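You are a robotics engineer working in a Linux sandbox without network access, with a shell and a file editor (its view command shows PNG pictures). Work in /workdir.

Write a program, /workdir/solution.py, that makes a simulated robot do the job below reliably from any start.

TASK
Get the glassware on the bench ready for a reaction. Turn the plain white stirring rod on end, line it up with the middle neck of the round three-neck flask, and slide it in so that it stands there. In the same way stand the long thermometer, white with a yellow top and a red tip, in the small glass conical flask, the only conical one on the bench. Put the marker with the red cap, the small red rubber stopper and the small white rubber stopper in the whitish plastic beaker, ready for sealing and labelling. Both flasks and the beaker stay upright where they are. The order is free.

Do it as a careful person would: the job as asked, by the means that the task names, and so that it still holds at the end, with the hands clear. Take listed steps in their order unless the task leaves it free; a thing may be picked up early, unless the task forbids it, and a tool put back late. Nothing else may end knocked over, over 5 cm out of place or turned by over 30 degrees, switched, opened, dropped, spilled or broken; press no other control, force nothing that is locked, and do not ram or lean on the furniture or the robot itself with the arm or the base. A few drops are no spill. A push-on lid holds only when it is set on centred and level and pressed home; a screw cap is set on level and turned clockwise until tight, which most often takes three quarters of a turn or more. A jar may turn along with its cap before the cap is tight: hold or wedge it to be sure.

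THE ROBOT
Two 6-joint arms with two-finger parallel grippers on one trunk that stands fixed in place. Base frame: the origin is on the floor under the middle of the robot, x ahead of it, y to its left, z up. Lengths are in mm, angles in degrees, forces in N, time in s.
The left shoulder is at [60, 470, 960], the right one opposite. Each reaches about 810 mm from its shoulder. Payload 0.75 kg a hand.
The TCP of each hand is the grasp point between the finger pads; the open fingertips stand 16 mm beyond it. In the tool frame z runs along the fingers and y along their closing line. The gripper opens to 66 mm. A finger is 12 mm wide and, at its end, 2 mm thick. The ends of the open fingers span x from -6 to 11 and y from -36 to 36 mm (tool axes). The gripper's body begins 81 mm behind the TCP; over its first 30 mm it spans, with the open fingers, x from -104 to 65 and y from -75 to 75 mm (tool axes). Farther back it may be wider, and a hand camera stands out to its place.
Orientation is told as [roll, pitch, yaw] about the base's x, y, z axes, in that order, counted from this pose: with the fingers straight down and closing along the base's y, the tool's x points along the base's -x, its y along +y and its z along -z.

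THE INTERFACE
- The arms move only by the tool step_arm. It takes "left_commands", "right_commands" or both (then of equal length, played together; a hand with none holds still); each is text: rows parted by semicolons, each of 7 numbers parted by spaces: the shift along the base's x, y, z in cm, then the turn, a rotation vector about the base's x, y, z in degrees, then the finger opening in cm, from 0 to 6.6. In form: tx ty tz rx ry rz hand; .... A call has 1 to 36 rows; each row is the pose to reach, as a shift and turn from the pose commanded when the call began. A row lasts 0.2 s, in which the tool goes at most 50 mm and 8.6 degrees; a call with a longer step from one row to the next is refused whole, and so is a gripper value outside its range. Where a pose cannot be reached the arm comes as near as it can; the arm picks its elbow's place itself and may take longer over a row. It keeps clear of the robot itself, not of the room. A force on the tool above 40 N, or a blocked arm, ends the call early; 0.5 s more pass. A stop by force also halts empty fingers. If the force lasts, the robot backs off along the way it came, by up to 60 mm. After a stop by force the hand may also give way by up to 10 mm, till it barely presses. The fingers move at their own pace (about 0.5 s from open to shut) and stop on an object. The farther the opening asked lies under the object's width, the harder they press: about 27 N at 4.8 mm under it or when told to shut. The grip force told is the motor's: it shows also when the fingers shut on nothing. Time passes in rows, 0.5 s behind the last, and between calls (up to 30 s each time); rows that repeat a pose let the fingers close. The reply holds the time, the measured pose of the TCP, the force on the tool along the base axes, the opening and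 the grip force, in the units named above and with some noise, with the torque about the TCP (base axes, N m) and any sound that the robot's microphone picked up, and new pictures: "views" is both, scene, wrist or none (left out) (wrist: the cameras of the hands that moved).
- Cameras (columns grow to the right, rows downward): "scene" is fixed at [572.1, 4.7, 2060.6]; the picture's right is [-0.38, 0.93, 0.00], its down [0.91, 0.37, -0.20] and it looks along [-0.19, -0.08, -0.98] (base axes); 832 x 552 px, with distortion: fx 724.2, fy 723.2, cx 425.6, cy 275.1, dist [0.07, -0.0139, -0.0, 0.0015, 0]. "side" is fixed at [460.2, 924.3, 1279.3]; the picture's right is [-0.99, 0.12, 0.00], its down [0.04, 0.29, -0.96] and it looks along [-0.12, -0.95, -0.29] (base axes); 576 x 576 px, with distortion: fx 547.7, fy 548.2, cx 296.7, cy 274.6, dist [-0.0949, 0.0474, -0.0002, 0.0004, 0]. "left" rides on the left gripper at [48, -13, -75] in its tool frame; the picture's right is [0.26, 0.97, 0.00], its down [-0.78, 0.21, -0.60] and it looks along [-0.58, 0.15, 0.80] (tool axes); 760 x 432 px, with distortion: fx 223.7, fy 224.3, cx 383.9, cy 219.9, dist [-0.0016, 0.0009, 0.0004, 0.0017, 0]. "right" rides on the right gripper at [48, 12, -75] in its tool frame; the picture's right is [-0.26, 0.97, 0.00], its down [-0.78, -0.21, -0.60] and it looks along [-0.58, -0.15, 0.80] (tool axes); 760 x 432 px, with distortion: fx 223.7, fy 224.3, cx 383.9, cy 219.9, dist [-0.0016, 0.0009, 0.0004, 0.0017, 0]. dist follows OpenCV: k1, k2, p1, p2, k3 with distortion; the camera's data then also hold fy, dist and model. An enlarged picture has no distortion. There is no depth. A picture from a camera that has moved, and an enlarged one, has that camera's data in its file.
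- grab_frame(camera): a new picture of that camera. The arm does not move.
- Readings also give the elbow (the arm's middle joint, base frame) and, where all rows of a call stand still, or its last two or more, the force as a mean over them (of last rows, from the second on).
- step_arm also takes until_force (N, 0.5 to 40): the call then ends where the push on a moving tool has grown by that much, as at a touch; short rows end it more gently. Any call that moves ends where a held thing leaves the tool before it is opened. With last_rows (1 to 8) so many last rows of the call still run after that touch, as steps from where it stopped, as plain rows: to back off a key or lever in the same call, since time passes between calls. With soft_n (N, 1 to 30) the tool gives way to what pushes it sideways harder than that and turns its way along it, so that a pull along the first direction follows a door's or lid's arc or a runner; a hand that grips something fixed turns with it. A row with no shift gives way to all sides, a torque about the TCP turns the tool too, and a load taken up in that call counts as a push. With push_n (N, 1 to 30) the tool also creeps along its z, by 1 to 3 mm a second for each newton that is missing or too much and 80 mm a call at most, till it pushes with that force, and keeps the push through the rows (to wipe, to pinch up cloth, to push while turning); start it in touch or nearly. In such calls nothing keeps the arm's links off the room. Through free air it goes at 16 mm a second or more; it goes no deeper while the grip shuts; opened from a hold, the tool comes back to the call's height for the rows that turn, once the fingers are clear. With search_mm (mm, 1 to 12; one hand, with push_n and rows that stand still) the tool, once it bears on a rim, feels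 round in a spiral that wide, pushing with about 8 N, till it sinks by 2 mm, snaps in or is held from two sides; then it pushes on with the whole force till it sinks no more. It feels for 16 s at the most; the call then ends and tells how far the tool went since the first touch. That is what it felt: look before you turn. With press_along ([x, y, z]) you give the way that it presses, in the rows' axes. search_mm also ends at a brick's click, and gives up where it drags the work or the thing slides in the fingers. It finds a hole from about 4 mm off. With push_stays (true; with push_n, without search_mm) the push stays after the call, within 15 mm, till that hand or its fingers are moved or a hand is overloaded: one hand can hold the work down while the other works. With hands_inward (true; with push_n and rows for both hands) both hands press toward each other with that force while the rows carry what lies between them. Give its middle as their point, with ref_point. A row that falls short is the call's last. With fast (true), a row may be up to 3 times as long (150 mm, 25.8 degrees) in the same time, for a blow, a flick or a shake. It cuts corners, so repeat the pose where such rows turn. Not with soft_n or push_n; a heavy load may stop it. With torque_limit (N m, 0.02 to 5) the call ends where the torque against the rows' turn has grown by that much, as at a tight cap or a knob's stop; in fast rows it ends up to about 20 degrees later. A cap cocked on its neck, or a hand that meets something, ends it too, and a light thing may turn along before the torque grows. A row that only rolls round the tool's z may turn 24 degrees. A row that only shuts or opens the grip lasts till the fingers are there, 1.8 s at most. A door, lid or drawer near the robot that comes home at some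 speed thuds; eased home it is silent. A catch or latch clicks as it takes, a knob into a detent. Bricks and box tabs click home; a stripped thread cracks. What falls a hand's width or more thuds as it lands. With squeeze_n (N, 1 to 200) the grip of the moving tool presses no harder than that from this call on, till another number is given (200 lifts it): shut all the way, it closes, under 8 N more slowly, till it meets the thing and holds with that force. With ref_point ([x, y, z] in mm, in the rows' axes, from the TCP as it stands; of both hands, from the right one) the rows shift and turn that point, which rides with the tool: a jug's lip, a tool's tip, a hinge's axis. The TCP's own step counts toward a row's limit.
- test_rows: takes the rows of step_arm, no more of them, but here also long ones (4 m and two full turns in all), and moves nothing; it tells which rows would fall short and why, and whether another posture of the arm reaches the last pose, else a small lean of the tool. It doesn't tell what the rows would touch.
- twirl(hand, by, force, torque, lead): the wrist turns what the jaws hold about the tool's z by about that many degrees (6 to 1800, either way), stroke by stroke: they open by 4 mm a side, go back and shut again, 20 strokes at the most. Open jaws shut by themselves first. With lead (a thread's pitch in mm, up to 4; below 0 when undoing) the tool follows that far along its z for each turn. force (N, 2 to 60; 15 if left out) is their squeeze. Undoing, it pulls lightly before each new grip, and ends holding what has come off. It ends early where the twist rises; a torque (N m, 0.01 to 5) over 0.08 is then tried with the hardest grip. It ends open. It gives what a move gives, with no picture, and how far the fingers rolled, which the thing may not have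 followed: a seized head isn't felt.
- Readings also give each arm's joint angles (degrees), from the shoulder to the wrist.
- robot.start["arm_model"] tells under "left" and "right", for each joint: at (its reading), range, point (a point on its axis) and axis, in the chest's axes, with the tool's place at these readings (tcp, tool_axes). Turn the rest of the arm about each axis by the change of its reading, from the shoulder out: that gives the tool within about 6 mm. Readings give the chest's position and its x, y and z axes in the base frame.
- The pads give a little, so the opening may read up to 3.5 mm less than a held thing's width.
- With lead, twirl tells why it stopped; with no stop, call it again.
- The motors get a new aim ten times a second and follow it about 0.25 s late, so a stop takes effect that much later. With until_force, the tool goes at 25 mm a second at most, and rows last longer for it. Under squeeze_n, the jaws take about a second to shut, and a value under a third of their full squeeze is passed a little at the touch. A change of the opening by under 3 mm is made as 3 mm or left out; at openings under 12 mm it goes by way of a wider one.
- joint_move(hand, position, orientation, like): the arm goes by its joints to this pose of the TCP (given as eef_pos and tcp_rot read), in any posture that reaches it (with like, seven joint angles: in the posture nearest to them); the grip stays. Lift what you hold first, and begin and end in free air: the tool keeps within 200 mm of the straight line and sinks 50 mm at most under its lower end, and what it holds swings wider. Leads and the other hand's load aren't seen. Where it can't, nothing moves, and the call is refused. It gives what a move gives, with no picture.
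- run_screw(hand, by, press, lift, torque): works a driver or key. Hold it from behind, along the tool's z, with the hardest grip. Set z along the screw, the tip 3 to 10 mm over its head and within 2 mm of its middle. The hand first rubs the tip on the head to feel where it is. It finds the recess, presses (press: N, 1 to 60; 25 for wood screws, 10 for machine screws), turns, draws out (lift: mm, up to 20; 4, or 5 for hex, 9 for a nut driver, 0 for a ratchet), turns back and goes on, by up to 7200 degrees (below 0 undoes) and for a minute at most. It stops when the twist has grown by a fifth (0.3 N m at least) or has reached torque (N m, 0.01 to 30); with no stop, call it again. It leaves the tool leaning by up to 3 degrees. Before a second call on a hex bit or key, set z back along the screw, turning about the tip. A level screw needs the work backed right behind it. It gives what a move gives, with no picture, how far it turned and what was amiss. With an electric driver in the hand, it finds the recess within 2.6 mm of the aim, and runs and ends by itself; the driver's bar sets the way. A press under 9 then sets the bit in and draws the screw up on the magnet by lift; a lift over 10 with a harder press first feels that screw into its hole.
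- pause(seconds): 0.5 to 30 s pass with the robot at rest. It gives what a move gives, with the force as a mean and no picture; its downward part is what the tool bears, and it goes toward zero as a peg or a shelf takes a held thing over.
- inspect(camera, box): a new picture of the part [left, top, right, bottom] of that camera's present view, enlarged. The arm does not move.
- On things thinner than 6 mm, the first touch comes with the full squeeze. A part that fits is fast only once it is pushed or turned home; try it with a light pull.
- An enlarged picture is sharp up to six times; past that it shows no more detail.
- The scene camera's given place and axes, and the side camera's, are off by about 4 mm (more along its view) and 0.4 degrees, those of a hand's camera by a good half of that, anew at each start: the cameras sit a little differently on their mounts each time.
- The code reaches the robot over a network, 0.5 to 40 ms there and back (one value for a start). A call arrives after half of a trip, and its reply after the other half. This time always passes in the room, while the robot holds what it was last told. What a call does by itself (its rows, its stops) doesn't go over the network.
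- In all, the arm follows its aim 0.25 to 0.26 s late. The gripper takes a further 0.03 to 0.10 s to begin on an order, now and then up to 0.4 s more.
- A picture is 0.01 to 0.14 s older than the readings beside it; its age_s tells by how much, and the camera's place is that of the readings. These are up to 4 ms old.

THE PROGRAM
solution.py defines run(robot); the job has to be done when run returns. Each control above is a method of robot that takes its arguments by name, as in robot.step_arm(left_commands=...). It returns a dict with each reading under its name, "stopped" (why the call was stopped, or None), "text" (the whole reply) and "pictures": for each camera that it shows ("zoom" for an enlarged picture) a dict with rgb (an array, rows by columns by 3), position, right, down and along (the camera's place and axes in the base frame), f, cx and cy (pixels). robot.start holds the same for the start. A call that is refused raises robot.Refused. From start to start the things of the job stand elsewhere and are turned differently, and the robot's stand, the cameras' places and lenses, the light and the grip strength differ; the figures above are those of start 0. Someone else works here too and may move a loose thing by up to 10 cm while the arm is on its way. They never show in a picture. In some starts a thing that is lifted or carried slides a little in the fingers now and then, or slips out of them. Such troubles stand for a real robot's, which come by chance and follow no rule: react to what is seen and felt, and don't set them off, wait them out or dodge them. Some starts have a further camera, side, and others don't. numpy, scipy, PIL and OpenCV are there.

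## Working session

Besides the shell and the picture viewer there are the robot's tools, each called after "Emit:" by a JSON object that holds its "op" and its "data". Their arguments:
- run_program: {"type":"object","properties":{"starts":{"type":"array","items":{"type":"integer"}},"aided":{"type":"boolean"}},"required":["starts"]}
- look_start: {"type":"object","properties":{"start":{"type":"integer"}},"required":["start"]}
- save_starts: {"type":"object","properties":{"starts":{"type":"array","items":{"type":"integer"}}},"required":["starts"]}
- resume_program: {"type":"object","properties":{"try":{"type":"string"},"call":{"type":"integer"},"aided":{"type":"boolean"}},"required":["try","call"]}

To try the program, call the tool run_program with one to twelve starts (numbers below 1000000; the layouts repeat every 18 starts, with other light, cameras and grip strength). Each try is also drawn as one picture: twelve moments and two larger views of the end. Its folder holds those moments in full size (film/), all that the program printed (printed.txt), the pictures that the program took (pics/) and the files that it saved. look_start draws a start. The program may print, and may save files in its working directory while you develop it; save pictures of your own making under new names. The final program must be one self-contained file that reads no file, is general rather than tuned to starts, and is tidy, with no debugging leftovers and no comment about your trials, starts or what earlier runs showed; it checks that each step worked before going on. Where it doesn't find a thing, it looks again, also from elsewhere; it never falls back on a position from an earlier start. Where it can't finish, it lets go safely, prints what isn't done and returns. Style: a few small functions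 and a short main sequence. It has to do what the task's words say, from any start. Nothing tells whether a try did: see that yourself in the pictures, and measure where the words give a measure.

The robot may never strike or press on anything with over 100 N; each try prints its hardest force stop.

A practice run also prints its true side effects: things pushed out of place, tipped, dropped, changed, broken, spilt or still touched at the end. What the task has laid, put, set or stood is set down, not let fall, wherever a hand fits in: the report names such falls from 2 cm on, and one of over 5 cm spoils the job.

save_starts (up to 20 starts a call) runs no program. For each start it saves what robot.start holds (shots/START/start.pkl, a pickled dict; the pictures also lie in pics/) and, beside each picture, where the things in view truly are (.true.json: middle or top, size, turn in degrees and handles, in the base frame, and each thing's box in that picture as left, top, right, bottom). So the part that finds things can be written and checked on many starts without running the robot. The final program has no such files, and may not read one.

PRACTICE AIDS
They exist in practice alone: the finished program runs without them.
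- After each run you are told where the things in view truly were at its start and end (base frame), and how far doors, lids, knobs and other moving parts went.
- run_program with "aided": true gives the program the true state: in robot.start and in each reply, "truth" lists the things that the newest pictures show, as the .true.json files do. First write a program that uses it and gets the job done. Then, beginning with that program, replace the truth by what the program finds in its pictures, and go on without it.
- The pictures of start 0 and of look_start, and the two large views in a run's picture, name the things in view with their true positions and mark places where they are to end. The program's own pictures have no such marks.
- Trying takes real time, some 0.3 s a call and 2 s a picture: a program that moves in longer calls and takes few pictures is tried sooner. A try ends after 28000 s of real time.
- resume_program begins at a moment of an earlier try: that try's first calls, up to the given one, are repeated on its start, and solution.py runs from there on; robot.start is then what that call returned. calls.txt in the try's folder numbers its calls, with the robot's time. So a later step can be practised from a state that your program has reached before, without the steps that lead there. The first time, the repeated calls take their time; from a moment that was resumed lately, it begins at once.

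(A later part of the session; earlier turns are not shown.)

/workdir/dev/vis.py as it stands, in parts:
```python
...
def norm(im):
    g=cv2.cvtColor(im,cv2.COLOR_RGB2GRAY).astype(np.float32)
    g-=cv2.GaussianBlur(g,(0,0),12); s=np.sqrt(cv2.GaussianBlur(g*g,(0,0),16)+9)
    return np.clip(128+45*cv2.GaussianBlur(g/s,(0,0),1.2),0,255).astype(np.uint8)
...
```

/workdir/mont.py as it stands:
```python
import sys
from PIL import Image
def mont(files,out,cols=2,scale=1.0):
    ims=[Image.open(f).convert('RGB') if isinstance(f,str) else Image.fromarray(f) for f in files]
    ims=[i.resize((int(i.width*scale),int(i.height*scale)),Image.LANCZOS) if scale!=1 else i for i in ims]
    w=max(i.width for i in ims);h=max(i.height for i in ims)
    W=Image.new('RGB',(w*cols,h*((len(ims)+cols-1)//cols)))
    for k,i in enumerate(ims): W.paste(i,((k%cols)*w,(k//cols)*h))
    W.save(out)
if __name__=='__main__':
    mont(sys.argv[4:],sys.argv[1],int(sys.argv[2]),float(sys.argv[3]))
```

```bash
cd /workdir
mkdir -p src; cat > src/a_head.py <<'E'
"""Stand the stirring rod and the thermometer in their flasks; put the marker and the stoppers in the beaker.

The speckled bench is mapped with the scene camera, and both arms are calibrated on that map through their
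hand cameras. Long things are pinched near one end and turned upright, while the free hand watches the tip.
Lengths are in mm and angles in degrees, in the base frame.
"""
from dataclasses import dataclass
from itertools import product

import cv2
import numpy as np
from scipy.optimize import least_squares
from scipy.spatial.distance import cdist
from scipy.spatial.transform import Rotation

BENCH = 880.0
UP = np.array([0.0, 0.0, 1.0])
FINGERS_DOWN = np.diag([-1.0, 1.0, -1.0])


class Trouble(Exception):
    """A step did not work out and has to be begun again."""


# ---------------------------------------------------------------- geometry

def unit(v):
    return np.asarray(v, float) / np.linalg.norm(v)


def rot(axis, degrees):
    i = 'xyz'.index(axis)
    j, k = (i + 1) % 3, (i + 2) % 3
    R = np.eye(3)
    R[j, j] = R[k, k] = np.cos(np.radians(degrees))
    R[k, j] = np.sin(np.radians(degrees))
    R[j, k] = -R[k, j]
    return R


def turn(vector):
    return cv2.Rodrigues(np.radians(np.asarray(vector, float)))[0]


def turn_between(R0, R1):
    return Rotation.from_matrix(R1 @ R0.T).as_rotvec(degrees=True)


def pose(position, R):
    T = np.eye(4)
    T[:3, :3], T[:3, 3] = R, position
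    return T


def nudge(six):
    return pose(six[:3], turn(six[3:]))


def shifted(T, shift):
    return pose(T[:3, 3] + shift, T[:3, :3])


def apply(T, points):
    return np.asarray(points, float) @ T[:3, :3].T + T[:3, 3]


def gap(T0, T1):
    """Distance and angle between two poses."""
    return np.linalg.norm(T1[:3, 3] - T0[:3, 3]), np.linalg.norm(turn_between(T0[:3, :3], T1[:3, :3]))


def heading(v):
    return np.degrees(np.arctan2(v[1], v[0]))


E
cat > src/b_arm.py <<'E'
# ---------------------------------------------------------------- arms

UPPER_ARM, FOREARM, HAND, CRANK = 305.85, 300.0, 199.8, 11.23
REACH = 580.0                                       # shoulder to wrist, short of the stretched arm
LOWEST = np.array([-110, -80, 8, -168, 12, -171])   # joint ranges in use; the wrist stays bent one way
HIGHEST = np.array([110, 64, 150, 168, 120, 171])
FRICTION = np.array([0.15, 1.05, 0.58, 0.2, 0.35, 0.15])    # half the dead band of each joint
FINGERTIP = 16.0
OPEN = 66.0


def hand_spheres(opening, side):
    """Spheres (x, y, z, r) in the tool frame that fill the fingers, the gripper's body and its cameras."""
    spheres = []
    for back, sx, sy in product((2, 10, 20, 32, 45, 58, 74), (-1, 1), (-1, 1)):
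        r = min(1 + 0.21 * back, 13)
        spheres.append((sx * (min(6 + 0.37 * back, 27) - r), sy * (opening / 2 + r), FINGERTIP - back, r))
    spheres += [(x, y, -98, 19) for x in (-9, 9) for y in (-62, -31, 0, 31, 62)]
    spheres += [(52, -14 * side, -79, 16), (-92, -10, -122, 28), (-92, 10, -122, 28), (-55, 0, -135, 24)]
    return np.array(spheres + [(0, 0, -138, 38), (0, 0, -195, 42)], float)


class Arm:
    """One arm, driven in joint space so that the friction and sag of each joint can be allowed for."""

    def __init__(self, robot, name):
        self.robot, self.name = robot, name
        self.side = 1 if name == 'left' else -1
        self.shoulder = np.array([60.0, 470.0 * self.side, 960.0])
        self.offsets = np.zeros(6)      # true minus read joint angles
        self.bias = np.zeros(6)         # command minus reading, in the middle of the dead band
        self.opening = OPEN
        self.load = np.zeros((0, 4))    # spheres of what is held, in the tool frame
        self.note(robot.start)
        self.commanded = self.fk(self.read)
        self.mount = np.linalg.inv(self.commanded) @ camera_pose(robot.start['pictures'][name])
        self.home = self.ik(pose([190, 560 * self.side, 1170], rot('z', 35 * self.side) @ FINGERS_DOWN))

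    def note(self, reply):
        mirror = [-self.side, 1, 1, -self.side, 1, -self.side]
        self.read = np.delete(reply[self.name + '_joint angles'], 2) * mirror
        self.width = reply[self.name + '_grip_width']

    @property
    def q(self):
        return self.read + self.offsets

    @property
    def pose(self):
        return self.fk(self.q)

    def chain(self, q):
        """Elbow, wrist and tool pose."""
        waist = rot('z', q[0])
        elbow = self.shoulder + UPPER_ARM * (waist @ rot('y', q[1] + CRANK))[:, 2]
        R = waist @ rot('y', q[1] + q[2])
        wrist = elbow + FOREARM * R[:, 2]
        R = R @ rot('z', q[3]) @ rot('y', q[4]) @ rot('z', q[5])
        return elbow, wrist, pose(wrist + HAND * R[:, 2], R)

    def fk(self, q):
        return self.chain(q)[2]

    def ik(self, T, slack=0.0):
        """Joint angles for a tool pose, or None; slack widens the ranges in use a little."""
        w = T[:3, 3] - HAND * T[:3, 2] - self.shoulder
        d = np.linalg.norm(w)
        if not 200 < d < REACH + 4 * slack:
            return None
        lean = np.degrees(np.arccos(w[2] / d))
        upper = lean - np.degrees(np.arccos((UPPER_ARM ** 2 + d * d - FOREARM ** 2) / (2 * UPPER_ARM * d)))
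        fore = lean + np.degrees(np.arccos((FOREARM ** 2 + d * d - UPPER_ARM ** 2) / (2 * FOREARM * d)))
        M = (rot('z', heading(w)) @ rot('y', fore)).T @ T[:3, :3]
        q = np.array([heading(w), upper - CRANK, fore - upper + CRANK, heading(M[:, 2]),
                      np.degrees(np.arccos(np.clip(M[2, 2], -1, 1))), heading([-M[2, 0], M[2, 1]])])
        read = q - self.offsets
        return q if np.all((read > LOWEST - slack) & (read < HIGHEST + slack)) else None

    def spheres(self, q, opening=None, load=None):
        """Spheres (x, y, z, r) in the base frame that fill the hand, its load and the arm's links."""
        elbow, wrist, T = self.chain(q)
        hand = hand_spheres(self.opening if opening is None else opening, self.side)
        hand = np.vstack([hand, self.load if load is None else load])
        links = np.vstack([np.linspace(wrist, elbow, 6)[1:], np.linspace(elbow, self.shoulder, 6)[1:-1]])
        return np.vstack([np.c_[apply(T, hand[:, :3]), hand[:, 3]], np.c_[links, np.full(len(links), 42.0)]])

    def sag(self, q):
        """How far the command has to lead each joint to make up for the arm's weight."""
        _, wrist, _ = self.chain(q)
        return np.array([0, -0.0029 * np.linalg.norm((wrist - self.shoulder)[:2]), -0.3, 0, 0, 0])

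    def send(self, aims, **options):
        """Command these joint readings, one a row."""
        poses = [self.fk(aim) for aim in aims]
        for first in range(0, len(poses), 36):
            part, T0 = poses[first:first + 36], self.commanded
            rows = [np.r_[(T[:3, 3] - T0[:3, 3]) / 10, turn_between(T0[:3, :3], T[:3, :3]), self.opening / 10]
                    for T in part]
            text = ';'.join(' '.join(f'{v:.3f}' for v in row) for row in rows)
            reply = self.robot.step_arm(**{self.name + '_commands': text}, **options)
            self.note(reply)
            self.commanded = part[-1]
            if reply['stopped']:
                self.commanded = self.fk(self.read)
                raise Trouble(f"the {self.name} arm was stopped: {reply['stopped']}")

    def follow(self, path, ease=True):
        """Go through these joint angles, each joint's command leading it by its dead band."""
        path = np.vstack([self.q, path])
        ways = np.clip(np.diff(path, axis=0) / 0.06, -1, 1)
        middles = [q - self.offsets + self.bias + self.sag(q) for q in path]
        aims = [middles[0] + 0.8 * ways[0] * FRICTION] + [m + w * FRICTION for m, w in zip(middles[1:], ways)]
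        self.send(aims + [aims[-1]] * 2 + [middles[-1] if ease else aims[-1]])

    def steps(self, q0, q1, pace):
        """Joint angles on the way from q0 to q1, about pace mm apart, slow at both ends."""
        poses = [self.fk(q) for q in np.linspace(q0, q1, 9)]
        longest = max(max(mm, 5.5 * degrees) for mm, degrees in map(gap, poses, poses[1:]))
        count = max(8 * longest / pace, np.abs(q1 - q0).max() / 8)
        return [q0 + (q1 - q0) * t for t in eased(count)]

    def slide(self, T, pace=8.0, ease=True):
        """Move the tool straight to T."""
        T0 = self.pose
        spin = turn_between(T0[:3, :3], T[:3, :3])
        mm, degrees = gap(T0, T)
        path = [self.ik(pose(T0[:3, 3] + t * (T[:3, 3] - T0[:3, 3]), turn(t * spin) @ T0[:3, :3]), slack=4)
                for t in eased(max(mm, 4 * degrees) / pace)]
        if any(q is None for q in path):
            raise Trouble(f'the {self.name} arm cannot reach')
        self.follow(path, ease)

    def settle(self, T, within=1.0, point=(0, 0, FINGERTIP), tries=6):
        """Bring a point of the tool to its place at pose T, in free air, learning how the joints lag."""
        goal = self.ik(T, slack=4)
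        if goal is None:
            raise Trouble(f'the {self.name} arm cannot reach')
        for _ in range(tries):
            error = goal - self.q
            if np.linalg.norm(apply(T, point) - apply(self.pose, point)) < within and np.abs(error).max() < 0.6:
                return
            moving = np.abs(error) > 0.09
            self.follow(self.steps(self.q, self.q + error * moving, 8.0))
            self.bias += 0.5 * np.clip(goal - self.q, -0.8, 0.8) * moving

    def grip(self, opening):
        self.opening = opening
        self.send([self.read + self.bias + self.sag(self.q)] * 4)


def eased(count):
    """Fractions up to 1, at most 1 / count apart, closer at both ends."""
    ramp = [0.25, 0.6] if count > 2 else []
    strides = np.cumsum(ramp + [1.0] * max(1, int(np.ceil(count - 2 * sum(ramp)))) + ramp[::-1])
    return strides / strides[-1]


E
cat > src/c_cam.py <<'E'
# ---------------------------------------------------------------- pictures

PIXEL = 0.6                                 # mm, in flattened views
WORK_AREA = (180, 700, -600, 560)           # x and y range of the bench map


def camera_pose(picture):
    axes = np.array([picture['right'], picture['down'], picture['along']]).T
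    return pose(picture['position'], Rotation.from_matrix(axes).as_matrix())


def project(picture, points, T=None):
    """Pixels of points; those behind the camera land far outside."""
    local = apply(np.linalg.inv(picture['pose'] if T is None else T), points)
    depth = np.maximum(local[..., 2], 1e-3)
    x, y = np.clip(local[..., 0] / depth, -3, 3), np.clip(local[..., 1] / depth, -3, 3)
    k1, k2, p1, p2, k3 = picture.get('dist', np.zeros(5))
    rr = x * x + y * y
    scale = 1 + rr * (k1 + rr * (k2 + rr * k3))
    x, y = x * scale + 2 * p1 * x * y + p2 * (rr + 2 * x * x), y * scale + p1 * (rr + 2 * y * y) + 2 * p2 * x * y
    return np.stack([picture['cx'] + picture['f'] * x, picture['cy'] + picture.get('fy', picture['f']) * y], -1)


def rescale(points, eye, height):
    """Where the rays from eye through points meet a level plane."""
    points = np.asarray(points, float)
    return eye + (points - eye) * (height - eye[2]) / (points[..., 2:] - eye[2])


class View:
    """Pictures from one place, flattened onto the plane z = 0 of a frame; rows run along its x."""

    def __init__(self, pictures, frame, area):
        x, y = np.meshgrid(np.arange(*area[:2], PIXEL), np.arange(*area[2:], PIXEL), indexing='ij')
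        self.frame, self.corner, self.eye = frame, np.array(area[::2], float), pictures[0]['pose'][:3, 3]
        self.points = apply(frame, np.dstack([x, y, 0 * x]))
        total, weight = np.zeros(x.shape + (3,), np.float32), np.zeros(x.shape, np.float32)
        for picture in pictures:
            uv = project(picture, self.points).astype(np.float32)
            size = np.array(picture['rgb'].shape[1::-1], np.float32) - 1
            inside = np.minimum(uv, size - uv).min(axis=2).clip(0, None)
            total += cv2.remap(picture['rgb'], uv, None, cv2.INTER_LINEAR) * inside[..., None]
            weight += inside
        self.seen = weight > 0
        self.rgb = total / np.maximum(weight, 1e-6)[..., None]
        self.grey = self.rgb.mean(axis=2)

    def point(self, row_column):
        xy = self.corner + PIXEL * np.asarray(row_column, float)
        return apply(self.frame, np.concatenate([xy, 0 * xy[..., :1]], -1))

    def features(self):
        detail = self.grey - cv2.GaussianBlur(self.grey, (0, 0), 12)
        detail /= np.sqrt(cv2.GaussianBlur(detail ** 2, (0, 0), 16) + 9)
        image = np.clip(128 + 45 * cv2.GaussianBlur(detail, (0, 0), 1.2), 0, 255).astype(np.uint8)
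        keys, descriptors = cv2.SIFT_create(contrastThreshold=0.03).detectAndCompute(image, self.seen.astype(np.uint8))
        return self.point(np.reshape([key.pt[::-1] for key in keys], (-1, 2))), descriptors


def level(height):
    return pose(height * UP, np.eye(3))


def around(point, radius):
    return point[0] - radius, point[0] + radius, point[1] - radius, point[1] + radius


def match_bench(picture, landmarks, descriptors):
    """Pairs of bench points in the map and their pixels in a hand's picture, or None."""
    eye = picture['pose'][:3, 3]
    points, own = View([picture], level(BENCH), around(eye, 330)).features()
    if len(points) < 20:
        return None
    pairs = [(a.queryIdx, a.trainIdx) for a, b in cv2.BFMatcher().knnMatch(own, descriptors, k=2)
             if a.distance < 0.8 * b.distance and np.linalg.norm(points[a.queryIdx] - landmarks[a.trainIdx]) < 90]
    if len(pairs) < 20:
        return None
    seen, known = points[[i for i, _ in pairs]], landmarks[[j for _, j in pairs]]
    good = np.flatnonzero(cv2.findHomography(known[:, :2], seen[:, :2], cv2.RANSAC, 1.2)[1])
    if len(good) < 18:
        return None
    good = good[np.linspace(0, len(good) - 1, min(len(good), 80)).astype(int)]
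    return known[good], project(picture, seen[good])


E
cat > src/d_cell.py <<'E'
# ---------------------------------------------------------------- the work cell

class Cell:
    """The robot at the bench: its calibrated cameras, the things known so far, and safe ways between them."""

    def __init__(self, robot):
        self.robot = robot
        self.arms = [Arm(robot, 'left'), Arm(robot, 'right')]
        self.scene_pose = camera_pose(robot.start['pictures']['scene'])
        self.found = {}
        self.clutter = []

    def other(self, arm):
        return self.arms[arm is self.arms[0]]

    def lens(self, arm=None):
        """A camera's present data: a hand's, or the scene camera's."""
        picture = self.robot.start['pictures'][arm.name if arm else 'scene']
        return dict(picture, pose=arm.pose @ arm.mount if arm else self.scene_pose)

    def picture(self, arm=None, box=None):
        name = arm.name if arm else 'scene'
        if box is None:
            picture = self.robot.grab_frame(camera=name)['pictures'][name]
        else:
            picture = self.robot.inspect(camera=name, box=[int(v) for v in box])['pictures']['zoom']
        return dict(picture, pose=self.lens(arm)['pose'])

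    def close_up(self, points, arm=None):
        """The largest picture, up to six times enlarged, that holds these points."""
        lens = self.lens(arm)
        size = np.array(lens['rgb'].shape[1::-1])
        uv = project(lens, points).clip(0, size)
        half = size / 2 * np.clip((np.ptp(uv, axis=0) / size).max(), 1 / 6, 1)
        middle = np.clip((uv.min(axis=0) + uv.max(axis=0)) / 2, half, size - half)
        return self.picture(arm, np.r_[middle - half, middle + half])

    def tiles(self):
        """Enlarged scene pictures that cover the work area."""
        lens = self.lens()
        size = np.array(lens['rgb'].shape[1::-1])
        tile = size / 3
        grid = list(product(range(200, 661, 20), range(-560, 501, 20), (BENCH, BENCH + 125)))
        uv = project(lens, grid)
        uv = uv[((uv >= 0) & (uv < size)).all(axis=1)]

        def starts(values, i):
            count = int(np.ceil(max(np.ptp(values) - 20, 1) / (tile[i] - 20)))
            return np.linspace(values.min(), values.max() - tile[i], count).clip(0, size[i] - tile[i])

        return [self.picture(box=np.r_[u, v, tile + (u, v)]) for v in starts(uv[:, 1], 1)
                for u in starts(uv[(uv[:, 1] >= v) & (uv[:, 1] <= v + tile[1]), 0], 0)]

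    def calibrate(self, tiles):
        """Fit the joints' offsets and all cameras' places to hand pictures of the mapped bench."""
        landmarks, descriptors = View(tiles, level(BENCH), WORK_AREA).features()
        samples = []
        for arm in self.arms:
            for x, y, z, yaw, pitch, roll in ((400, 330, 1090, 0, 0, 0), (430, 260, 1080, 115, -15, 15),
                                              (440, 120, 1080, 45, -35, 5), (340, 170, 1130, -30, -10, -25),
                                              (470, 250, 1080, -125, -20, -10), (370, 300, 1080, -70, 15, 20),
                                              (330, 330, 1140, 30, -30, 25)):
                R = rot('x', -roll * arm.side) @ rot('y', pitch) @ rot('z', -yaw * arm.side) @ FINGERS_DOWN
                self.travel(arm, arm.ik(pose([x, y * arm.side, z], R)))
                picture = self.picture(arm)
                pairs = match_bench(picture, landmarks, descriptors)
                if pairs:
                    samples.append((arm, arm.read, picture, *pairs))
            self.travel(arm, arm.home)
        if min(sum(sample[0] is arm for sample in samples) for arm in self.arms) < 3:
            raise Trouble('the hand cameras do not recognise the bench')

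        def unpack(x):
            return self.scene_pose @ nudge(x[:6]), {arm: (y[:6], arm.mount @ nudge(y[6:]))
                                                    for arm, y in zip(self.arms, (x[6:18], x[18:]))}

        def misfit(x):
            scene, models = unpack(x)
            errors = [2 * x / np.r_[[5] * 3, [0.4] * 3, ([2] * 6 + [2.5] * 3 + [0.25] * 3) * 2]]
            for arm, read, picture, known, uv in samples:
                offsets, mount = models[arm]
                points = rescale(apply(scene @ np.linalg.inv(self.scene_pose), known), scene[:3, 3], BENCH)
                errors.append((project(picture, points, arm.fk(read + offsets) @ mount) - uv).ravel())
            return np.concatenate(errors)

        fit = least_squares(misfit, np.zeros(30), loss='soft_l1', f_scale=2.0)
        self.scene_pose, models = unpack(fit.x)
        for arm in self.arms:
            arm.offsets, arm.mount = models[arm]
        trace('calibrated', len(samples), [len(s[3]) for s in samples], np.sqrt(np.mean(fit.fun ** 2)), fit.x)

    def posts(self, without=()):
        """Upright cylinders (x, y, radius, top) round all that stands or lies on the bench."""
        rows = [post for thing, place in self.found.items() if thing not in without for post in thing.posts(place)]
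        return np.reshape(rows + self.clutter, (-1, 4))

    def travel(self, arm, goal, without=(), pace=26.0):
        """Go to joint angles, swinging up at the shoulder as far as it takes to pass over everything."""
        if np.abs(goal - arm.q).max() < 3:
            return
        posts, other = self.posts(without), self.other(arm)
        body = other.spheres(other.q)

        def risk(q0, q1):
            count = 2 + int(np.abs(q1 - q0).max() / 5)
            return sum(max(0, 45 - room(arm.spheres(q), posts, body)) ** 2 for q in np.linspace(q0, q1, count))

        lifts = (0, 8, 16, 26, 38)
        outs, ins = ([q - [0, lift, 0, 0, 0, 0] for lift in lifts] for q in (arm.q, goal))
        up, down = [risk(arm.q, q) for q in outs], [risk(q, goal) for q in ins]
        i, j = min(product(range(5), repeat=2), key=lambda ij: up[ij[0]] + down[ij[1]] + 40 * sum(ij)
                   + 3 * risk(outs[ij[0]], ins[ij[1]]))
        corners = [arm.q] + [outs[i]] * (i > 0) + [ins[j]] * (j > 0) + [goal]
        trace('travel', arm.name, i, j, goal)
        arm.follow([q for q0, q1 in zip(corners, corners[1:]) for q in arm.steps(q0, q1, pace)])


def room_to_posts(spheres, posts):
    if len(posts) == 0:
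        return np.inf
    aside = cdist(spheres[:, :2], posts[:, :2]) - posts[:, 2]
    above = spheres[:, 2:3] - posts[:, 3]
    outside = np.hypot(aside.clip(0, None), above.clip(0, None)) + np.maximum(aside, above).clip(None, 0)
    return (outside - spheres[:, 3:]).min()


def room_between(spheres, others):
    return (cdist(spheres[:, :3], others[:, :3]) - spheres[:, 3:] - others[:, 3]).min()


def room(spheres, posts, body):
    """Least distance from spheres to the posts, the other arm's body and the bench."""
    return min(room_to_posts(spheres, posts), room_between(spheres, body), (spheres[:, 2] - spheres[:, 3]).min() - BENCH)


E
cat > t5.py <<'E'
import pickle,types
src=''.join(open(f'src/{n}.py').read() for n in ('a_head','b_arm','c_cam','d_cell'))
exec(src)
np.set_printoptions(suppress=True,linewidth=200,precision=1)
rb=types.SimpleNamespace(start=pickle.load(open('shots/0/start.pkl','rb')))
c=Cell(rb)
for arm in c.arms:
    print(arm.home, arm.mount[:3,3])
    for x, y, z, yaw, pitch, roll in ((400, 330, 1090, 0, 0, 0), (430, 260, 1080, 115, -15, 15),
                                              (440, 120, 1080, 45, -35, 5), (340, 170, 1130, -30, -10, -25),
                                              (470, 250, 1080, -125, -20, -10), (370, 300, 1080, -70, 15, 20),
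                                              (330, 330, 1140, 30, -30, 25)):
        R = rot('x', -roll * arm.side) @ rot('y', pitch) @ rot('z', -yaw * arm.side) @ FINGERS_DOWN
        T=pose([x, y * arm.side, z], R);q=arm.ik(T);print(q, None if q is None else gap(arm.fk(q),T), (T@arm.mount)[:3,2])
E
python3 t5.py
```

```text
[ 34.7 -33.1  98.3   0.  114.8  -0.3] [ 47.8 -12.3 -75.3]
[-22.4   1.9  82.    0.   96.1 -22.4] (np.float64(2.2737367544323206e-13), np.float64(5.486573135818038e-15)) [ 0.6  0.2 -0.8]
[-26.7  -0.6  89.5  -6.5  71.   87.3] (np.float64(2.2737367544323206e-13), np.float64(3.2593059612587783e-15)) [ 0.1 -0.8 -0.6]
[-51.7  13.5  75.5  26.2  66.6 -13.6] (np.float64(2.4490543551698474e-13), np.float64(7.707640381712644e-15)) [ 0.9 -0.3 -0.3]
None None [ 0.6  0.7 -0.5]
[ -36.5   13.1   71.9   19.6   84.5 -159.8] (np.float64(1.7288250917028504e-13), np.float64(5.308454278892829e-15)) [-0.2  0.5 -0.8]
[-16.    3.2  85.8 -23.3 100.  -85.6] (np.float64(2.5421149729252077e-13), np.float64(1.3958599648181274e-14)) [-0.2  0.3 -0.9]
[-21.5 -32.8 112.8 -10.2  63.1   3.3] (np.float64(2.3437142008433856e-13), np.float64(2.195058940734453e-14)) [ 0.9 -0.3 -0.3]
[-34.7 -33.1  98.3   0.  114.8   0.3] [ 47.5  12.3 -75.3]
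[22.4  1.9 82.   0.  96.1 22.4] (np.float64(2.2737367544323206e-13), np.float64(5.486573135818038e-15)) [ 0.6 -0.2 -0.8]
[ 26.7  -0.6  89.5   6.5  71.  -87.3] (np.float64(2.2737367544323206e-13), np.float64(3.2593059612587783e-15)) [ 0.1  0.8 -0.6]
[ 51.7  13.5  75.5 -26.2  66.6  13.6] (np.float64(2.4490543551698474e-13), np.float64(7.707640381712644e-15)) [ 0.9  0.3 -0.3]
None None [ 0.6 -0.7 -0.5]
[ 36.5  13.1  71.9 -19.6  84.5 159.8] (np.float64(1.7288250917028504e-13), np.float64(5.308454278892829e-15)) [-0.2 -0.5 -0.8]
[ 16.    3.2  85.8  23.3 100.   85.6] (np.float64(2.5421149729252077e-13), np.float64(1.3958599648181274e-14)) [-0.2 -0.3 -0.9]
[ 21.5 -32.8 112.8  10.2  63.1  -3.3] (np.float64(2.3437142008433856e-13), np.float64(2.195058940734453e-14)) [ 0.9  0.3 -0.3]
```

```bash
cd /workdir; cat > t6.py <<'E'
import pickle,types
exec(''.join(open(f'src/{n}.py').read() for n in ('a_head','b_arm','c_cam','d_cell')))
np.set_printoptions(suppress=True,linewidth=200,precision=1)
rb=types.SimpleNamespace(start=pickle.load(open('shots/0/start.pkl','rb')))
c=Cell(rb);arm=c.arms[0];rng=np.random.default_rng(1)
def J(q,cam):
    def f(x):
        T=arm.fk(q+x[6:12])
        if cam:T=T@arm.mount@nudge(x[12:])
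        W=pose([400,0,880],np.eye(3)); return W@nudge(x[:6])@np.linalg.inv(W)@T
    T0=f(np.zeros(18));o=[]
    for i in range(18):
        T=f(np.eye(18)[i]*.01);o.append(np.r_[T[:3,3]-T0[:3,3],4*turn_between(T0[:3,:3],T[:3,:3])]/.01)
    return np.array(o).T
cand=[]
while len(cand)<1500:
    q=np.round(rng.uniform([-60,-30,50,-60,35,-160],[-10,30,130,60,115,160])/5)*5
    T=arm.fk(q);C=T@arm.mount;S=arm.spheres(q)
    if (S[:,2]-S[:,3])[:-4].min()<1045 or C[2,3]>1220 or C[2,2]>-.6: continue
    if ((S[:,0]+S[:,3]>465)&(S[:,1]+S[:,3]>400)&(S[:,2]-S[:,3]<1150)).any() or (S[:,0]+S[:,3]).max()>640: continue
    d=C[:3,:3]@[0,-.35,.93];hit=C[:3,3]+d*(880-C[2,3])/d[2]
    if not(400<hit[0]<520 and -100<hit[1]<380) or d[2]>-.75:continue
    cand.append(q)
task=[]
while len(task)<40:
    p=[rng.uniform(250,550),rng.uniform(0,400),900 if len(task)%2 else 1150]
    R=rot('z',rng.uniform(-180,180))@rot('y',rng.uniform(-20,20))@FINGERS_DOWN if len(task)%2 else rot('z',rng.uniform(-80,0))@rot('y',-75)@FINGERS_DOWN
    q=arm.ik(pose(p,R))
    if q is not None:task.append(J(q,False))
Jt=np.vstack(task);Js=[J(q,True) for q in cand]
P0=np.diag(1/np.r_[[10,10,1,.2,.2,.4],[2]*6,[2.5]*3,[.25]*3]**2)
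def cost(I): return np.sqrt(np.trace(Jt@np.linalg.inv(P0+sum(Js[i].T@Js[i]/.4**2 for i in I))@Jt.T)/len(Jt))
I=list(range(7))
for it in range(3):
    for k in range(7): I[k]=min(range(len(cand)),key=lambda i:cost(I[:k]+[i]+I[k+1:]))
    print(cost(I))
for i in sorted(I,key=lambda i:cand[i][5]):print(cand[i].astype(int).tolist(),arm.fk(cand[i])[:3,3])
E
python3 t6.py
```

```text
0.481932973045461
0.48182791642900297
0.48182791642900297
[-60, 20, 60, 30, 90, -140] [ 388.5  100.7 1103.2]
[-10, -30, 125, -50, 60, -70] [ 322.8  289.1 1103.9]
[-20, 30, 60, -55, 90, -55] [ 475.4  144.7 1075.4]
[-60, -10, 105, 35, 60, 60] [ 342.2  179.6 1089.7]
[-60, 25, 65, 40, 115, 70] [ 359.  185. 1068.]
[-15, 25, 55, -10, 105, 105] [ 494.   319.  1062.7]
[-10, -30, 115, -15, 55, 150] [ 376.   371.3 1128.2]
```

```bash
cd /workdir; python3 - <<'E'
s=open('src/d_cell.py').read()
i=s.index("            for x, y, z, yaw");j=s.index("                picture = self.picture(arm)")
s=s[:i]+"""            for posture in CALIBRATION_POSTURES:
                self.travel(arm, np.multiply(posture, [arm.side, 1, 1, arm.side, 1, arm.side]))
"""+s[j:]
s=s.replace("class Cell:","""CALIBRATION_POSTURES = ((-10, -30, 115, -15, 55, 150), (-15, 25, 55, -10, 105, 105), (-60, 25, 65, 40, 115, 70),
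                        (-60, -10, 105, 35, 60, 60), (-20, 30, 60, -55, 90, -55), (-10, -30, 125, -50, 60, -70),
                        (-60, 20, 60, 30, 90, -140))        # the left arm's; they keep the hand well over the bench


class Cell:""")
s=s.replace("self.clutter = []","self.clutter = [(650, 0, 330, BENCH + 150)]")
open('src/d_cell.py','w').write(s)
E
cat > src/e_things.py <<'E'
# ---------------------------------------------------------------- the things

@dataclass(frozen=True)
class Vessel:
    """Its place is the middle of its mouth."""
    name: str
    bore: float         # radius of the opening
    shape: tuple        # (radius, height) of cylinders that enclose it, the last up to the mouth
    floor: float        # height of its inner bottom

    @property
    def height(self):
        return self.shape[-1][1]

    def posts(self, mouth):
        return [(*mouth[:2], radius, BENCH + height) for radius, height in self.shape]


@dataclass(frozen=True)
class Stick:
    """Its place is the two ends of its axis, tip first."""
    name: str
    length: float
    radius: float
    holds: tuple        # distances from the tip at which it may be pinched, the best first
    tilt: float         # best slant of the fingers towards the tip
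    reversible: bool
    vessel: Vessel

    def spheres(self, ends):
        points = np.linspace(*ends, int(self.length / 14))
        return np.c_[points, np.full(len(points), self.radius)]

    def posts(self, ends):
        return [(x, y, r + 2, z + r) for x, y, z, r in self.spheres(ends)]


@dataclass(frozen=True)
class Stopper:
    """Its place is the middle of its top."""
    name: str
    vessel: Vessel
    radius: float = 10.5
    height: float = 15.0

    def posts(self, top):
        return [(*top[:2], self.radius, BENCH + self.height)]


BEAKER = Vessel('plastic beaker', 31.0, ((34, 94),), 2.0)
ROUND_FLASK = Vessel('three-neck flask', 10.5, ((51, 85), (46, 127)), 2.0)
CONICAL_FLASK = Vessel('conical flask', 13.0, ((36, 30), (29, 60), (22, 90), (17, 123)), 2.0)
RED_STOPPER = Stopper('red stopper', BEAKER)
WHITE_STOPPER = Stopper('white stopper', BEAKER)
MARKER = Stick('marker', 118.0, 7.0, (100, 105), 30, True, BEAKER)
ROD = Stick('stirring rod', 205.0, 4.0, (172, 160, 184), 15, True, ROUND_FLASK)
THERMOMETER = Stick('thermometer', 300.0, 3.5, (190, 170, 215), 5, False, CONICAL_FLASK)


E
cat > src/g_plan.py <<'E'
# ---------------------------------------------------------------- choosing grips and poses

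HOVER = 45.0        # the hand looks from this height over its grip
PLAY = 9.0          # room between each open finger and the thing


def strain(arm, q):
    """A cost for postures close to the stretched arm, a straight wrist or a joint's end."""
    if q is None:
        return np.inf
    stretch = np.linalg.norm(arm.chain(q)[1] - arm.shoulder)
    spare = np.minimum(q - LOWEST, HIGHEST - q)
    return max(0, stretch - 540) / 8 + max(0, 35 - q[4]) / 3 + np.clip(8 - spare, 0, None).sum() / 2


def crowding(distance, enough=22.0, least=2.0):
    return np.inf if distance < least else max(0.0, enough - distance) ** 2 / 20


def pose_cost(arm, poses, posts, opening, load=None):
    """Strain and crowding at the worst of these poses; the fingers may come down to the bench."""
    joints = [arm.ik(T) for T in poses]
    cost = max(strain(arm, q) for q in joints)
    if cost == np.inf:
        return cost
    spheres = np.vstack([arm.spheres(q, opening, load) for q in joints])
    body = spheres[spheres[:, 3] > 15]
    return cost + crowding(min(room_to_posts(spheres, posts), (body[:, 2] - body[:, 3]).min() - BENCH))


def pinch(point, along, tilt, lean, half_width, tip_height):
    """The tool pose that has point between the fingertips and x over the level direction along."""
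    R = np.array([along, np.cross(along, UP), -UP]).T @ rot('x', lean) @ rot('y', tilt)
    lowest = min((R @ [x, y, FINGERTIP])[2] for x in (-6, 6) for y in (-half_width - 1, half_width + 1))
    return pose(point - R[:, 2] * (point[2] + lowest - tip_height) / R[2, 2], R)


def upright(ends, yaw, tip):
    """The tool pose that hangs a stick, given by its ends in the tool frame, plumb with its tip at a point."""
    down = unit(ends[0] - ends[1])
    across = unit([0, 1, 0] - down[1] * down)
    R = rot('z', yaw) @ np.array([-UP, [0, 1, 0], [1, 0, 0]]).T @ np.array([down, across, np.cross(down, across)])
    return pose(tip - R @ ends[0], R)


def plan_standing(cell, arm, stick, ends):
    """Cost and yaw of the best way to lower a held stick into its vessel."""
    vessel, mouth = stick.vessel, cell.found[stick.vessel]
    posts = cell.posts(without=[stick])
    heights = (mouth[2] + 25, mouth[2] - 50, BENCH + vessel.floor + 8)
    outward = heading(mouth - arm.shoulder)
    return min((pose_cost(arm, [upright(ends, outward + yaw, np.r_[mouth[:2], z]) for z in heights], posts,
                          2 * (stick.radius + PLAY), np.zeros((0, 4))) + abs(yaw) / 30, outward + yaw)
               for yaw in range(-60, 61, 10))


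def plan_stick_grip(cell, stick):
    """The best arm and pose to pinch a lying stick so that it can then be stood up, and the stick's ends."""
    posts, options = cell.posts(without=[stick]), []
    place = cell.found[stick]
    for arm, hold, tilt in product(cell.arms, stick.holds, range(-10, 41, 10)):
        grips = []
        for ends, lean, skew in product([place, place[::-1]][:1 + stick.reversible], (0, -8, 8, -16, 16), (0, -7, 7)):
            along = unit((ends[0] - ends[1]) * [1, 1, 0])
            T = pinch(ends[0] - hold * along, along, tilt, lean, stick.radius, BENCH + 0.5)
            T = pose(T[:3, 3], rot('z', skew) @ T[:3, :3])
            cost = pose_cost(arm, [T, shifted(T, HOVER * UP)], posts, 2 * (stick.radius + PLAY))
            grips.append((cost + abs(lean) / 2 + abs(skew), T, ends))
        cost, T, ends = min(grips, key=lambda grip: grip[0])
        if cost < np.inf:
            cost += plan_standing(cell, arm, stick, held_ends(stick, T, ends))[0]
            options.append((cost + abs(tilt - stick.tilt) / 4 + stick.holds.index(hold), arm, T, ends, hold, tilt))
    best = cheapest(options, f'no way to take the {stick.name}')
    trace('grip', stick.name, best[0].name, best[3:], best[0].ik(best[1]))
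    return best[:3]


def held_ends(stick, T, ends):
    """A stick's ends in the tool frame once the fingers have shut on it and squared it."""
    local = apply(np.linalg.inv(T), ends)
    return local * [1, 0, 1]


def cheapest(options, complaint):
    best = min(options, key=lambda option: option[0], default=[np.inf])
    if best[0] == np.inf:
        raise Trouble(complaint)
    trace('cost', best[0])
    return best[1:]


def plan_dropping(cell, arm, stopper, held):
    """Cost and tool pose that hold a stopper, at point held of the tool, deepest in the beaker."""
    mouth, posts = cell.found[BEAKER], cell.posts(without=[stopper, BEAKER])
    rim = np.array([[*(mouth + rot('z', a) @ [BEAKER.bore + 1, 0, -1]), 1] for a in range(0, 360, 8)])
    outward, opening, options = heading(mouth - arm.shoulder), 2 * stopper.radius + 6, []
    for tilt, roll in product((0, 10, 20, 30, 40), (0, -40, 40)):
        R = rot('z', outward) @ rot('y', -tilt) @ FINGERS_DOWN @ rot('z', roll)
        for depth in range(40, 0, -3):
            T = pose(mouth - depth * UP + 0.5 * depth * R[:, 2] * [1, 1, 0] - R @ held, R)
            q = arm.ik(T)
            if q is None or room_between(arm.spheres(q, opening), rim) > 2.5:
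                cost = pose_cost(arm, [T, shifted(T, -(depth + 35) * R[:, 2])], posts, opening)
                options.append((cost + (40 - depth) / 2 + abs(roll) / 40, T))
                break
    return min(options, key=lambda option: option[0])


def plan_stopper_grip(cell, stopper):
    """The best arm and pose to pinch a stopper's cap."""
    posts, cap, options = cell.posts(without=[stopper]), cell.found[stopper] - 3 * UP, []
    for arm in cell.arms:
        later = plan_dropping(cell, arm, stopper, np.array([0, 0, 10.0]))[0]
        for yaw, tilt in product(range(-160, 161, 20), (0, -10, 10, -20, 20, -30, 30)):
            along = rot('z', heading(cap - arm.shoulder) + yaw) @ [-1, 0, 0]
            T = pinch(cap, along, tilt, 0, stopper.radius, BENCH + 4)
            cost = pose_cost(arm, [T, shifted(T, HOVER * UP)], posts, 2 * (stopper.radius + PLAY))
            options.append((cost + later + abs(tilt) / 5 + abs(yaw) / 60, arm, T))
    return cheapest(options, f'no way to take the {stopper.name}')


def plan_watching(cell, watcher, worker, T, stick):
    """A posture from which the free hand's camera sees the vessel's mouth and the stick held over it at T."""
    mouth, posts, options = cell.found[stick.vessel], cell.posts(without=[stick]), []
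    body = np.vstack([worker.spheres(worker.ik(T, slack=4)), [[*(mouth + h * UP), 30] for h in range(0, 330, 30)]])
    others = cell.posts(without=[stick, stick.vessel])
    for bearing, distance, dip in product(range(-40, 41, 10), (300, 350, 400, 450, 500), (20, 28, 36, 44)):
        R = rot('z', heading(mouth - watcher.shoulder) + bearing) @ rot('y', 90 + dip) @ rot('z', -90)
        camera = pose(mouth + 40 * UP - distance * R[:, 2], R @ rot('z', 180))
        q = watcher.ik(camera @ np.linalg.inv(watcher.mount))
        if q is not None:
            spheres = watcher.spheres(q, OPEN)
            sight = np.c_[np.linspace(camera[:3, 3], mouth, 25), np.full(25, 15.0)]
            cost = (strain(watcher, q) + crowding(room(spheres, posts, body), 70, 30) / 8
                    + crowding(room_to_posts(sight, others), 15, -np.inf) + distance / 50 + abs(dip - 36) / 4
                    + 30 * (1 - abs(unit(R[:, 2] * [1, 1, 0]) @ T[:3, 1])))
            options.append((cost, q))
    return cheapest(options, f'no place to watch the {stick.vessel.name} from')[0]


E
cat > dev/aided_main.py <<'E'
NAMES={'plastic beaker':BEAKER,'clean three-neck flask':ROUND_FLASK,'conical flask':CONICAL_FLASK,'red septum':RED_STOPPER,'white septum':WHITE_STOPPER,'red marker':MARKER,'white stirring rod':ROD,'lab thermometer':THERMOMETER}
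def from_truth(truth):
    out={}
    for t in truth:
        k=NAMES.get(t['name'])
        if k is None: continue
        c=np.array(t['centre'])
        if isinstance(k,Stick):
            d=rot('z',t['yaw'])@([-1,0,0] if k is THERMOMETER else [0,1,0]); c[2]=BENCH+k.radius+(k is THERMOMETER)
            out[k]=np.array([c+d*k.length/2,c-d*k.length/2])
        else: out[k]=np.r_[c[:2],BENCH+k.height]
    return out
def tr(cell,thing):
    r=cell.robot.grab_frame(camera='side')
    for t in r.get('truth',[]):
        if NAMES.get(t['name']) is thing: trace('   truth',t['name'],t['centre'],t['yaw'],t['tilt'],t['foot_top_z'])
def side(cell,P,rad=70):
    p=cell.robot.start['pictures']['side'];p=dict(p,pose=camera_pose(p))
    uv=project(p,P);h=max(48,p['f']*rad/np.linalg.norm(P-p['position']));uv=uv.clip(h,576-h)
    r=cell.robot.inspect(camera='side',box=[int(v) for v in np.r_[uv-h,uv+h]])
    return {NAMES[t['name']]:t for t in r.get('truth',[]) if t['name'] in NAMES}
def err(arm,T,tag): trace(tag,arm.pose[:3,3]-T[:3,3],turn_between(T[:3,:3],arm.pose[:3,:3]),'bias',arm.bias)
def pick(cell,arm,thing,T):
    arm.opening=OPEN
    H=shifted(T,HOVER*UP)
    cell.travel(arm,arm.ik(H)); err(arm,H,'hover');arm.settle(H); err(arm,H,'settled');cell.picture(arm)
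    arm.grip(2*(thing.radius+PLAY))
    L=shifted(T,12*UP);arm.slide(L);err(arm,L,'low');arm.settle(L);err(arm,L,'settled');cell.picture(arm)
    arm.slide(T,4);err(arm,T,'down');side(cell,T[:3,3],50)
    arm.grip(0);err(arm,T,'shut');trace('width',arm.width);G=arm.pose
    arm.slide(H);cell.picture(arm);trace('width',arm.width,side(cell,H[:3,3],120).get(thing))
    return G
def run(robot):
    cell=Cell(robot)
    for arm in cell.arms: cell.travel(arm,arm.home)
    cell.calibrate(cell.tiles())
    cell.clutter=[]
    cell.found=from_truth(robot.start['truth'])
    for st in (RED_STOPPER,WHITE_STOPPER):
        arm,T=plan_stopper_grip(cell,st);cap=cell.found.pop(st)-3*UP
        G=pick(cell,arm,st,T);held=apply(np.linalg.inv(G),cap)
        D=plan_dropping(cell,arm,st,held)[1];H=shifted(D,-60*D[:3,2])
        cell.travel(arm,arm.ik(H,4));arm.settle(H);cell.picture(arm);arm.slide(D);err(arm,D,'in beaker');trace(apply(D,held),side(cell,D[:3,3]).get(st))
        arm.grip(27);trace(side(cell,D[:3,3]).get(st));arm.slide(H);arm.grip(OPEN);cell.picture(arm);cell.travel(arm,arm.home)
    for st in (MARKER,ROD,THERMOMETER):
        arm,T,ends=plan_stick_grip(cell,st);cell.found.pop(st);w=cell.other(arm)
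        G=pick(cell,arm,st,T);ends=held_ends(st,G,ends);arm.load=st.spheres(ends)
        mouth=cell.found[st.vessel];yaw=plan_standing(cell,arm,st,ends)[1]
        H=upright(ends,yaw,mouth+25*UP)
        cell.travel(arm,arm.ik(H,4));err(arm,H,'above');arm.settle(H,1.5,ends[0]);err(arm,H,'settled')
        cell.travel(w,plan_watching(cell,w,arm,H,st));cell.picture(w)
        def snap():
            pts=apply(arm.pose,ends);cell.close_up([mouth-35*UP,pts[0],arm.pose[:3,3]+30*UP],w);cell.close_up([mouth-30*UP,mouth+50*UP])
            trace('tip',pts[0]-mouth,'mid',pts.mean(0),arm.width,side(cell,mouth,120).get(st))
        snap()
        for z in (mouth[2]-15,mouth[2]-60,BENCH+(20 if st is MARKER else 5)):
            D=upright(ends,yaw,np.r_[mouth[:2],z]);arm.slide(D,5);err(arm,D,'in');snap()
        arm.grip(2*(st.radius+PLAY));arm.load=np.zeros((0,4));snap()
        arm.slide(shifted(D,-70*D[:3,2]),6);snap()
        cell.clutter.append((*mouth[:2],st.length/4,BENCH+st.length))
        cell.travel(arm,arm.home);cell.travel(w,w.home)
    tr(cell,ROD)
E
cat > dev/footer.py <<'E'


import pickle as _pk, os as _os, time as _time
np.set_printoptions(suppress=True, linewidth=220, precision=2)
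_LOG = []
_TR = []
def trace(*a):
    _TR.append(' '.join(str(round(float(x), 2) if isinstance(x, (float, np.floating)) else x) for x in (f'[{len(_LOG)}]',) + a))
    with open('trace.txt', 'a') as f: f.write(_TR[-1] + '\n')
class _Rec:
    def __init__(s, robot): s.robot = robot; s.start = robot.start; s.Refused = robot.Refused
    def __getattr__(s, n):
        def f(**k):
            r = getattr(s.robot, n)(**k)
            _LOG.append((n, k, {a: b for a, b in r.items() if a != 'pictures'}))
            return r
        return f
_PICS = []
_picture = Cell.picture
def _pic(self, arm=None, box=None):
    p = _picture(self, arm, box)
    import sys
    names = [sys._getframe(i).f_code.co_name for i in (1, 2, 3)]
    _PICS.append(dict({k: v for k, v in p.items() if k != 'rgb'}, call=len(_LOG), cam=arm.name if arm else 'scene', zoom=box is not None, by=names,
                      arms={a.name: dict(q=a.q, pose=a.pose, opening=a.opening, width=a.width, mount=a.mount) for a in self.arms},
                      found={k.name: v for k, v in self.found.items()}))
    return p
Cell.picture = _pic
_run = run
def run(robot):
    t = _time.time()
    try: _run(_Rec(robot))
    finally:
        trace('real', _time.time() - t, 'cpu', _time.process_time())
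        _pk.dump(dict(log=_LOG, pics=_PICS, start={a: b for a, b in robot.start.items() if a != 'pictures'}), open('log.pkl', 'wb'))
E
cat src/{a_head,b_arm,c_cam,d_cell,e_things,g_plan}.py dev/aided_main.py dev/footer.py > solution.py
cat > t7.py <<'E'
import pickle,types,json,glob,time,sys
exec(''.join(open(f'src/{n}.py').read() for n in ('a_head','b_arm','c_cam','d_cell','e_things','g_plan'))+open('dev/aided_main.py').read())
np.set_printoptions(suppress=True,linewidth=200,precision=0)
out=[]
def trace(*a): out.append(' '.join(str(round(float(x),1) if isinstance(x,float) else x) for x in a))
for s in range(18):
    rb=types.SimpleNamespace(start=pickle.load(open(f'shots/{s}/start.pkl','rb')))
    c=Cell(rb);c.clutter=[]
    c.found=from_truth([t for f in glob.glob(f'shots/{s}/pics/*.true.json') for t in json.load(open(f))['things']])
    t=time.time();line=[]
    for st in (RED_STOPPER,WHITE_STOPPER,MARKER,ROD,THERMOMETER):
        out.clear()
        try:
            if isinstance(st,Stopper):
                arm,T=plan_stopper_grip(c,st);D=plan_dropping(c,arm,st,np.array([0,0,10.]))[1]
                line.append(f'{arm.name[0]} {out[0][5:]} d{974-apply(D,[0,0,10])[2]:.0f} t{np.degrees(np.arccos(-D[2,2])):.0f}')
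            else:
                arm,T,ends=plan_stick_grip(c,st);e=held_ends(st,T,ends);cs,yaw=plan_standing(c,arm,st,e)
                H=upright(e,yaw,c.found[st.vessel]+25*UP);plan_watching(c,c.other(arm),arm,H,st)
                line.append(f'{arm.name[0]} {out[0][5:]} {out[1].split("(")[1].split(")")[0]} y{yaw-heading(c.found[st.vessel]-arm.shoulder):.0f} w{out[2][5:]}')
                c.clutter.append((*c.found[st.vessel][:2],st.length/4,BENCH+st.length))
        except Trouble as e: line.append(str(e))
        c.found.pop(st)
    print(s,' | '.join(line),round(time.time()-t))
E
python3 t7.py
```

```text
0 l 17.0 d7 t30 | l 18.1 d7 t30 | r 9.0 105, 20 y-30 w6.5 | l 2.7 172, 10 y-30 w12.8 | r 2.2 190, 0 y-30 w12.5 2
1 l 17.8 d7 t30 | l 16.5 d7 t30 | r 14.0 105, 30 y-30 w6.2 | l 2.2 172, 10 y-30 w13.7 | r 2.2 190, 0 y-30 w8.8 2
2 l 12.2 d16 t10 | l 14.3 d16 t10 | r 5.8 105, 30 y-30 w6.1 | l 2.2 172, 10 y-30 w11.3 | r 1.9 190, 0 y-20 w8.0 2
3 l 12.4 d19 t0 | l 12.6 d19 t0 | r 7.3 105, 30 y-30 w6.2 | l 2.7 172, 10 y-30 w13.7 | r 2.2 190, 0 y-30 w9.3 2
4 l 17.8 d10 t20 | l 23.4 d10 t20 | r 5.2 105, 30 y-30 w6.2 | l 2.2 172, 10 y-30 w12.8 | r 2.2 190, 0 y-30 w11.4 2
5 l 17.7 d10 t20 | l 15.2 d10 t20 | l 5.2 105, 30 y30 w6.1 | l 2.2 172, 10 y-30 w13.8 | r 4.2 215, 10 y-30 w13.3 2
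6 l 27.6 d16 t10 | l 12.2 d16 t10 | r 16.2 105, 30 y20 w6.2 | l 2.2 172, 10 y-30 w14.2 | r 2.2 190, 0 y-30 w11.3 2
7 l 16.5 d7 t30 | l 21.8 d7 t30 | r 5.2 105, 30 y-30 w6.2 | l 2.2 172, 10 y-30 w14.2 | r 2.2 190, 0 y-30 w13.9 2
8 l 24.8 d7 t30 | l 18.0 d7 t30 | r 8.3 105, 20 y-30 w6.2 | l 6.6 172, 10 y30 w13.1 | r 2.2 190, 0 y-30 w12.9 1
9 l 18.4 d7 t30 | l 16.6 d7 t30 | r 5.2 105, 30 y-30 w6.2 | l 2.2 172, 10 y-30 w12.8 | r 2.2 190, 0 y-30 w11.2 2
10 l 24.6 d1 t40 | r 18.8 d16 t10 | r 5.6 105, 30 y30 w9.9 | l 2.2 172, 10 y-30 w12.8 | r 2.2 190, 0 y-30 w11.6 2
11 l 29.8 d10 t20 | l 16.0 d10 t20 | r 5.2 105, 30 y-30 w6.2 | l 6.8 172, 20 y-30 w11.3 | r 1.9 190, 0 y-20 w10.3 2
12 l 22.9 d7 t30 | l 16.8 d7 t30 | r 7.7 105, 30 y-30 w6.2 | l 2.2 172, 10 y-30 w14.2 | r 2.2 190, 0 y-30 w10.4 1
13 l 12.3 d19 t0 | l 10.5 d19 t0 | r 8.5 105, 40 y-30 w6.3 | l 2.2 172, 10 y-30 w13.7 | r 2.2 190, 0 y-30 w8.0 2
14 l 19.3 d10 t20 | l 21.0 d10 t20 | r 13.0 105, 30 y-30 w6.2 | l 2.2 172, 10 y-30 w12.5 | r 2.2 190, 0 y-30 w12.2 2
15 l 20.1 d16 t10 | l 19.8 d16 t10 | r 5.2 105, 30 y-30 w6.2 | l 2.2 172, 10 y-30 w12.0 | r 2.2 190, 0 y-30 w11.1 2
16 l 14.4 d16 t10 | l 14.2 d16 t10 | r 5.2 105, 30 y-30 w6.2 | l 2.7 172, 10 y-30 w11.3 | r 1.9 190, 0 y-20 w12.4 2
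17 l 12.0 d16 t10 | l 12.0 d16 t10 | r 5.2 105, 30 y30 w6.9 | l 2.2 172, 10 y-30 w13.8 | r 2.2 190, 0 y-30 w8.4 2
```

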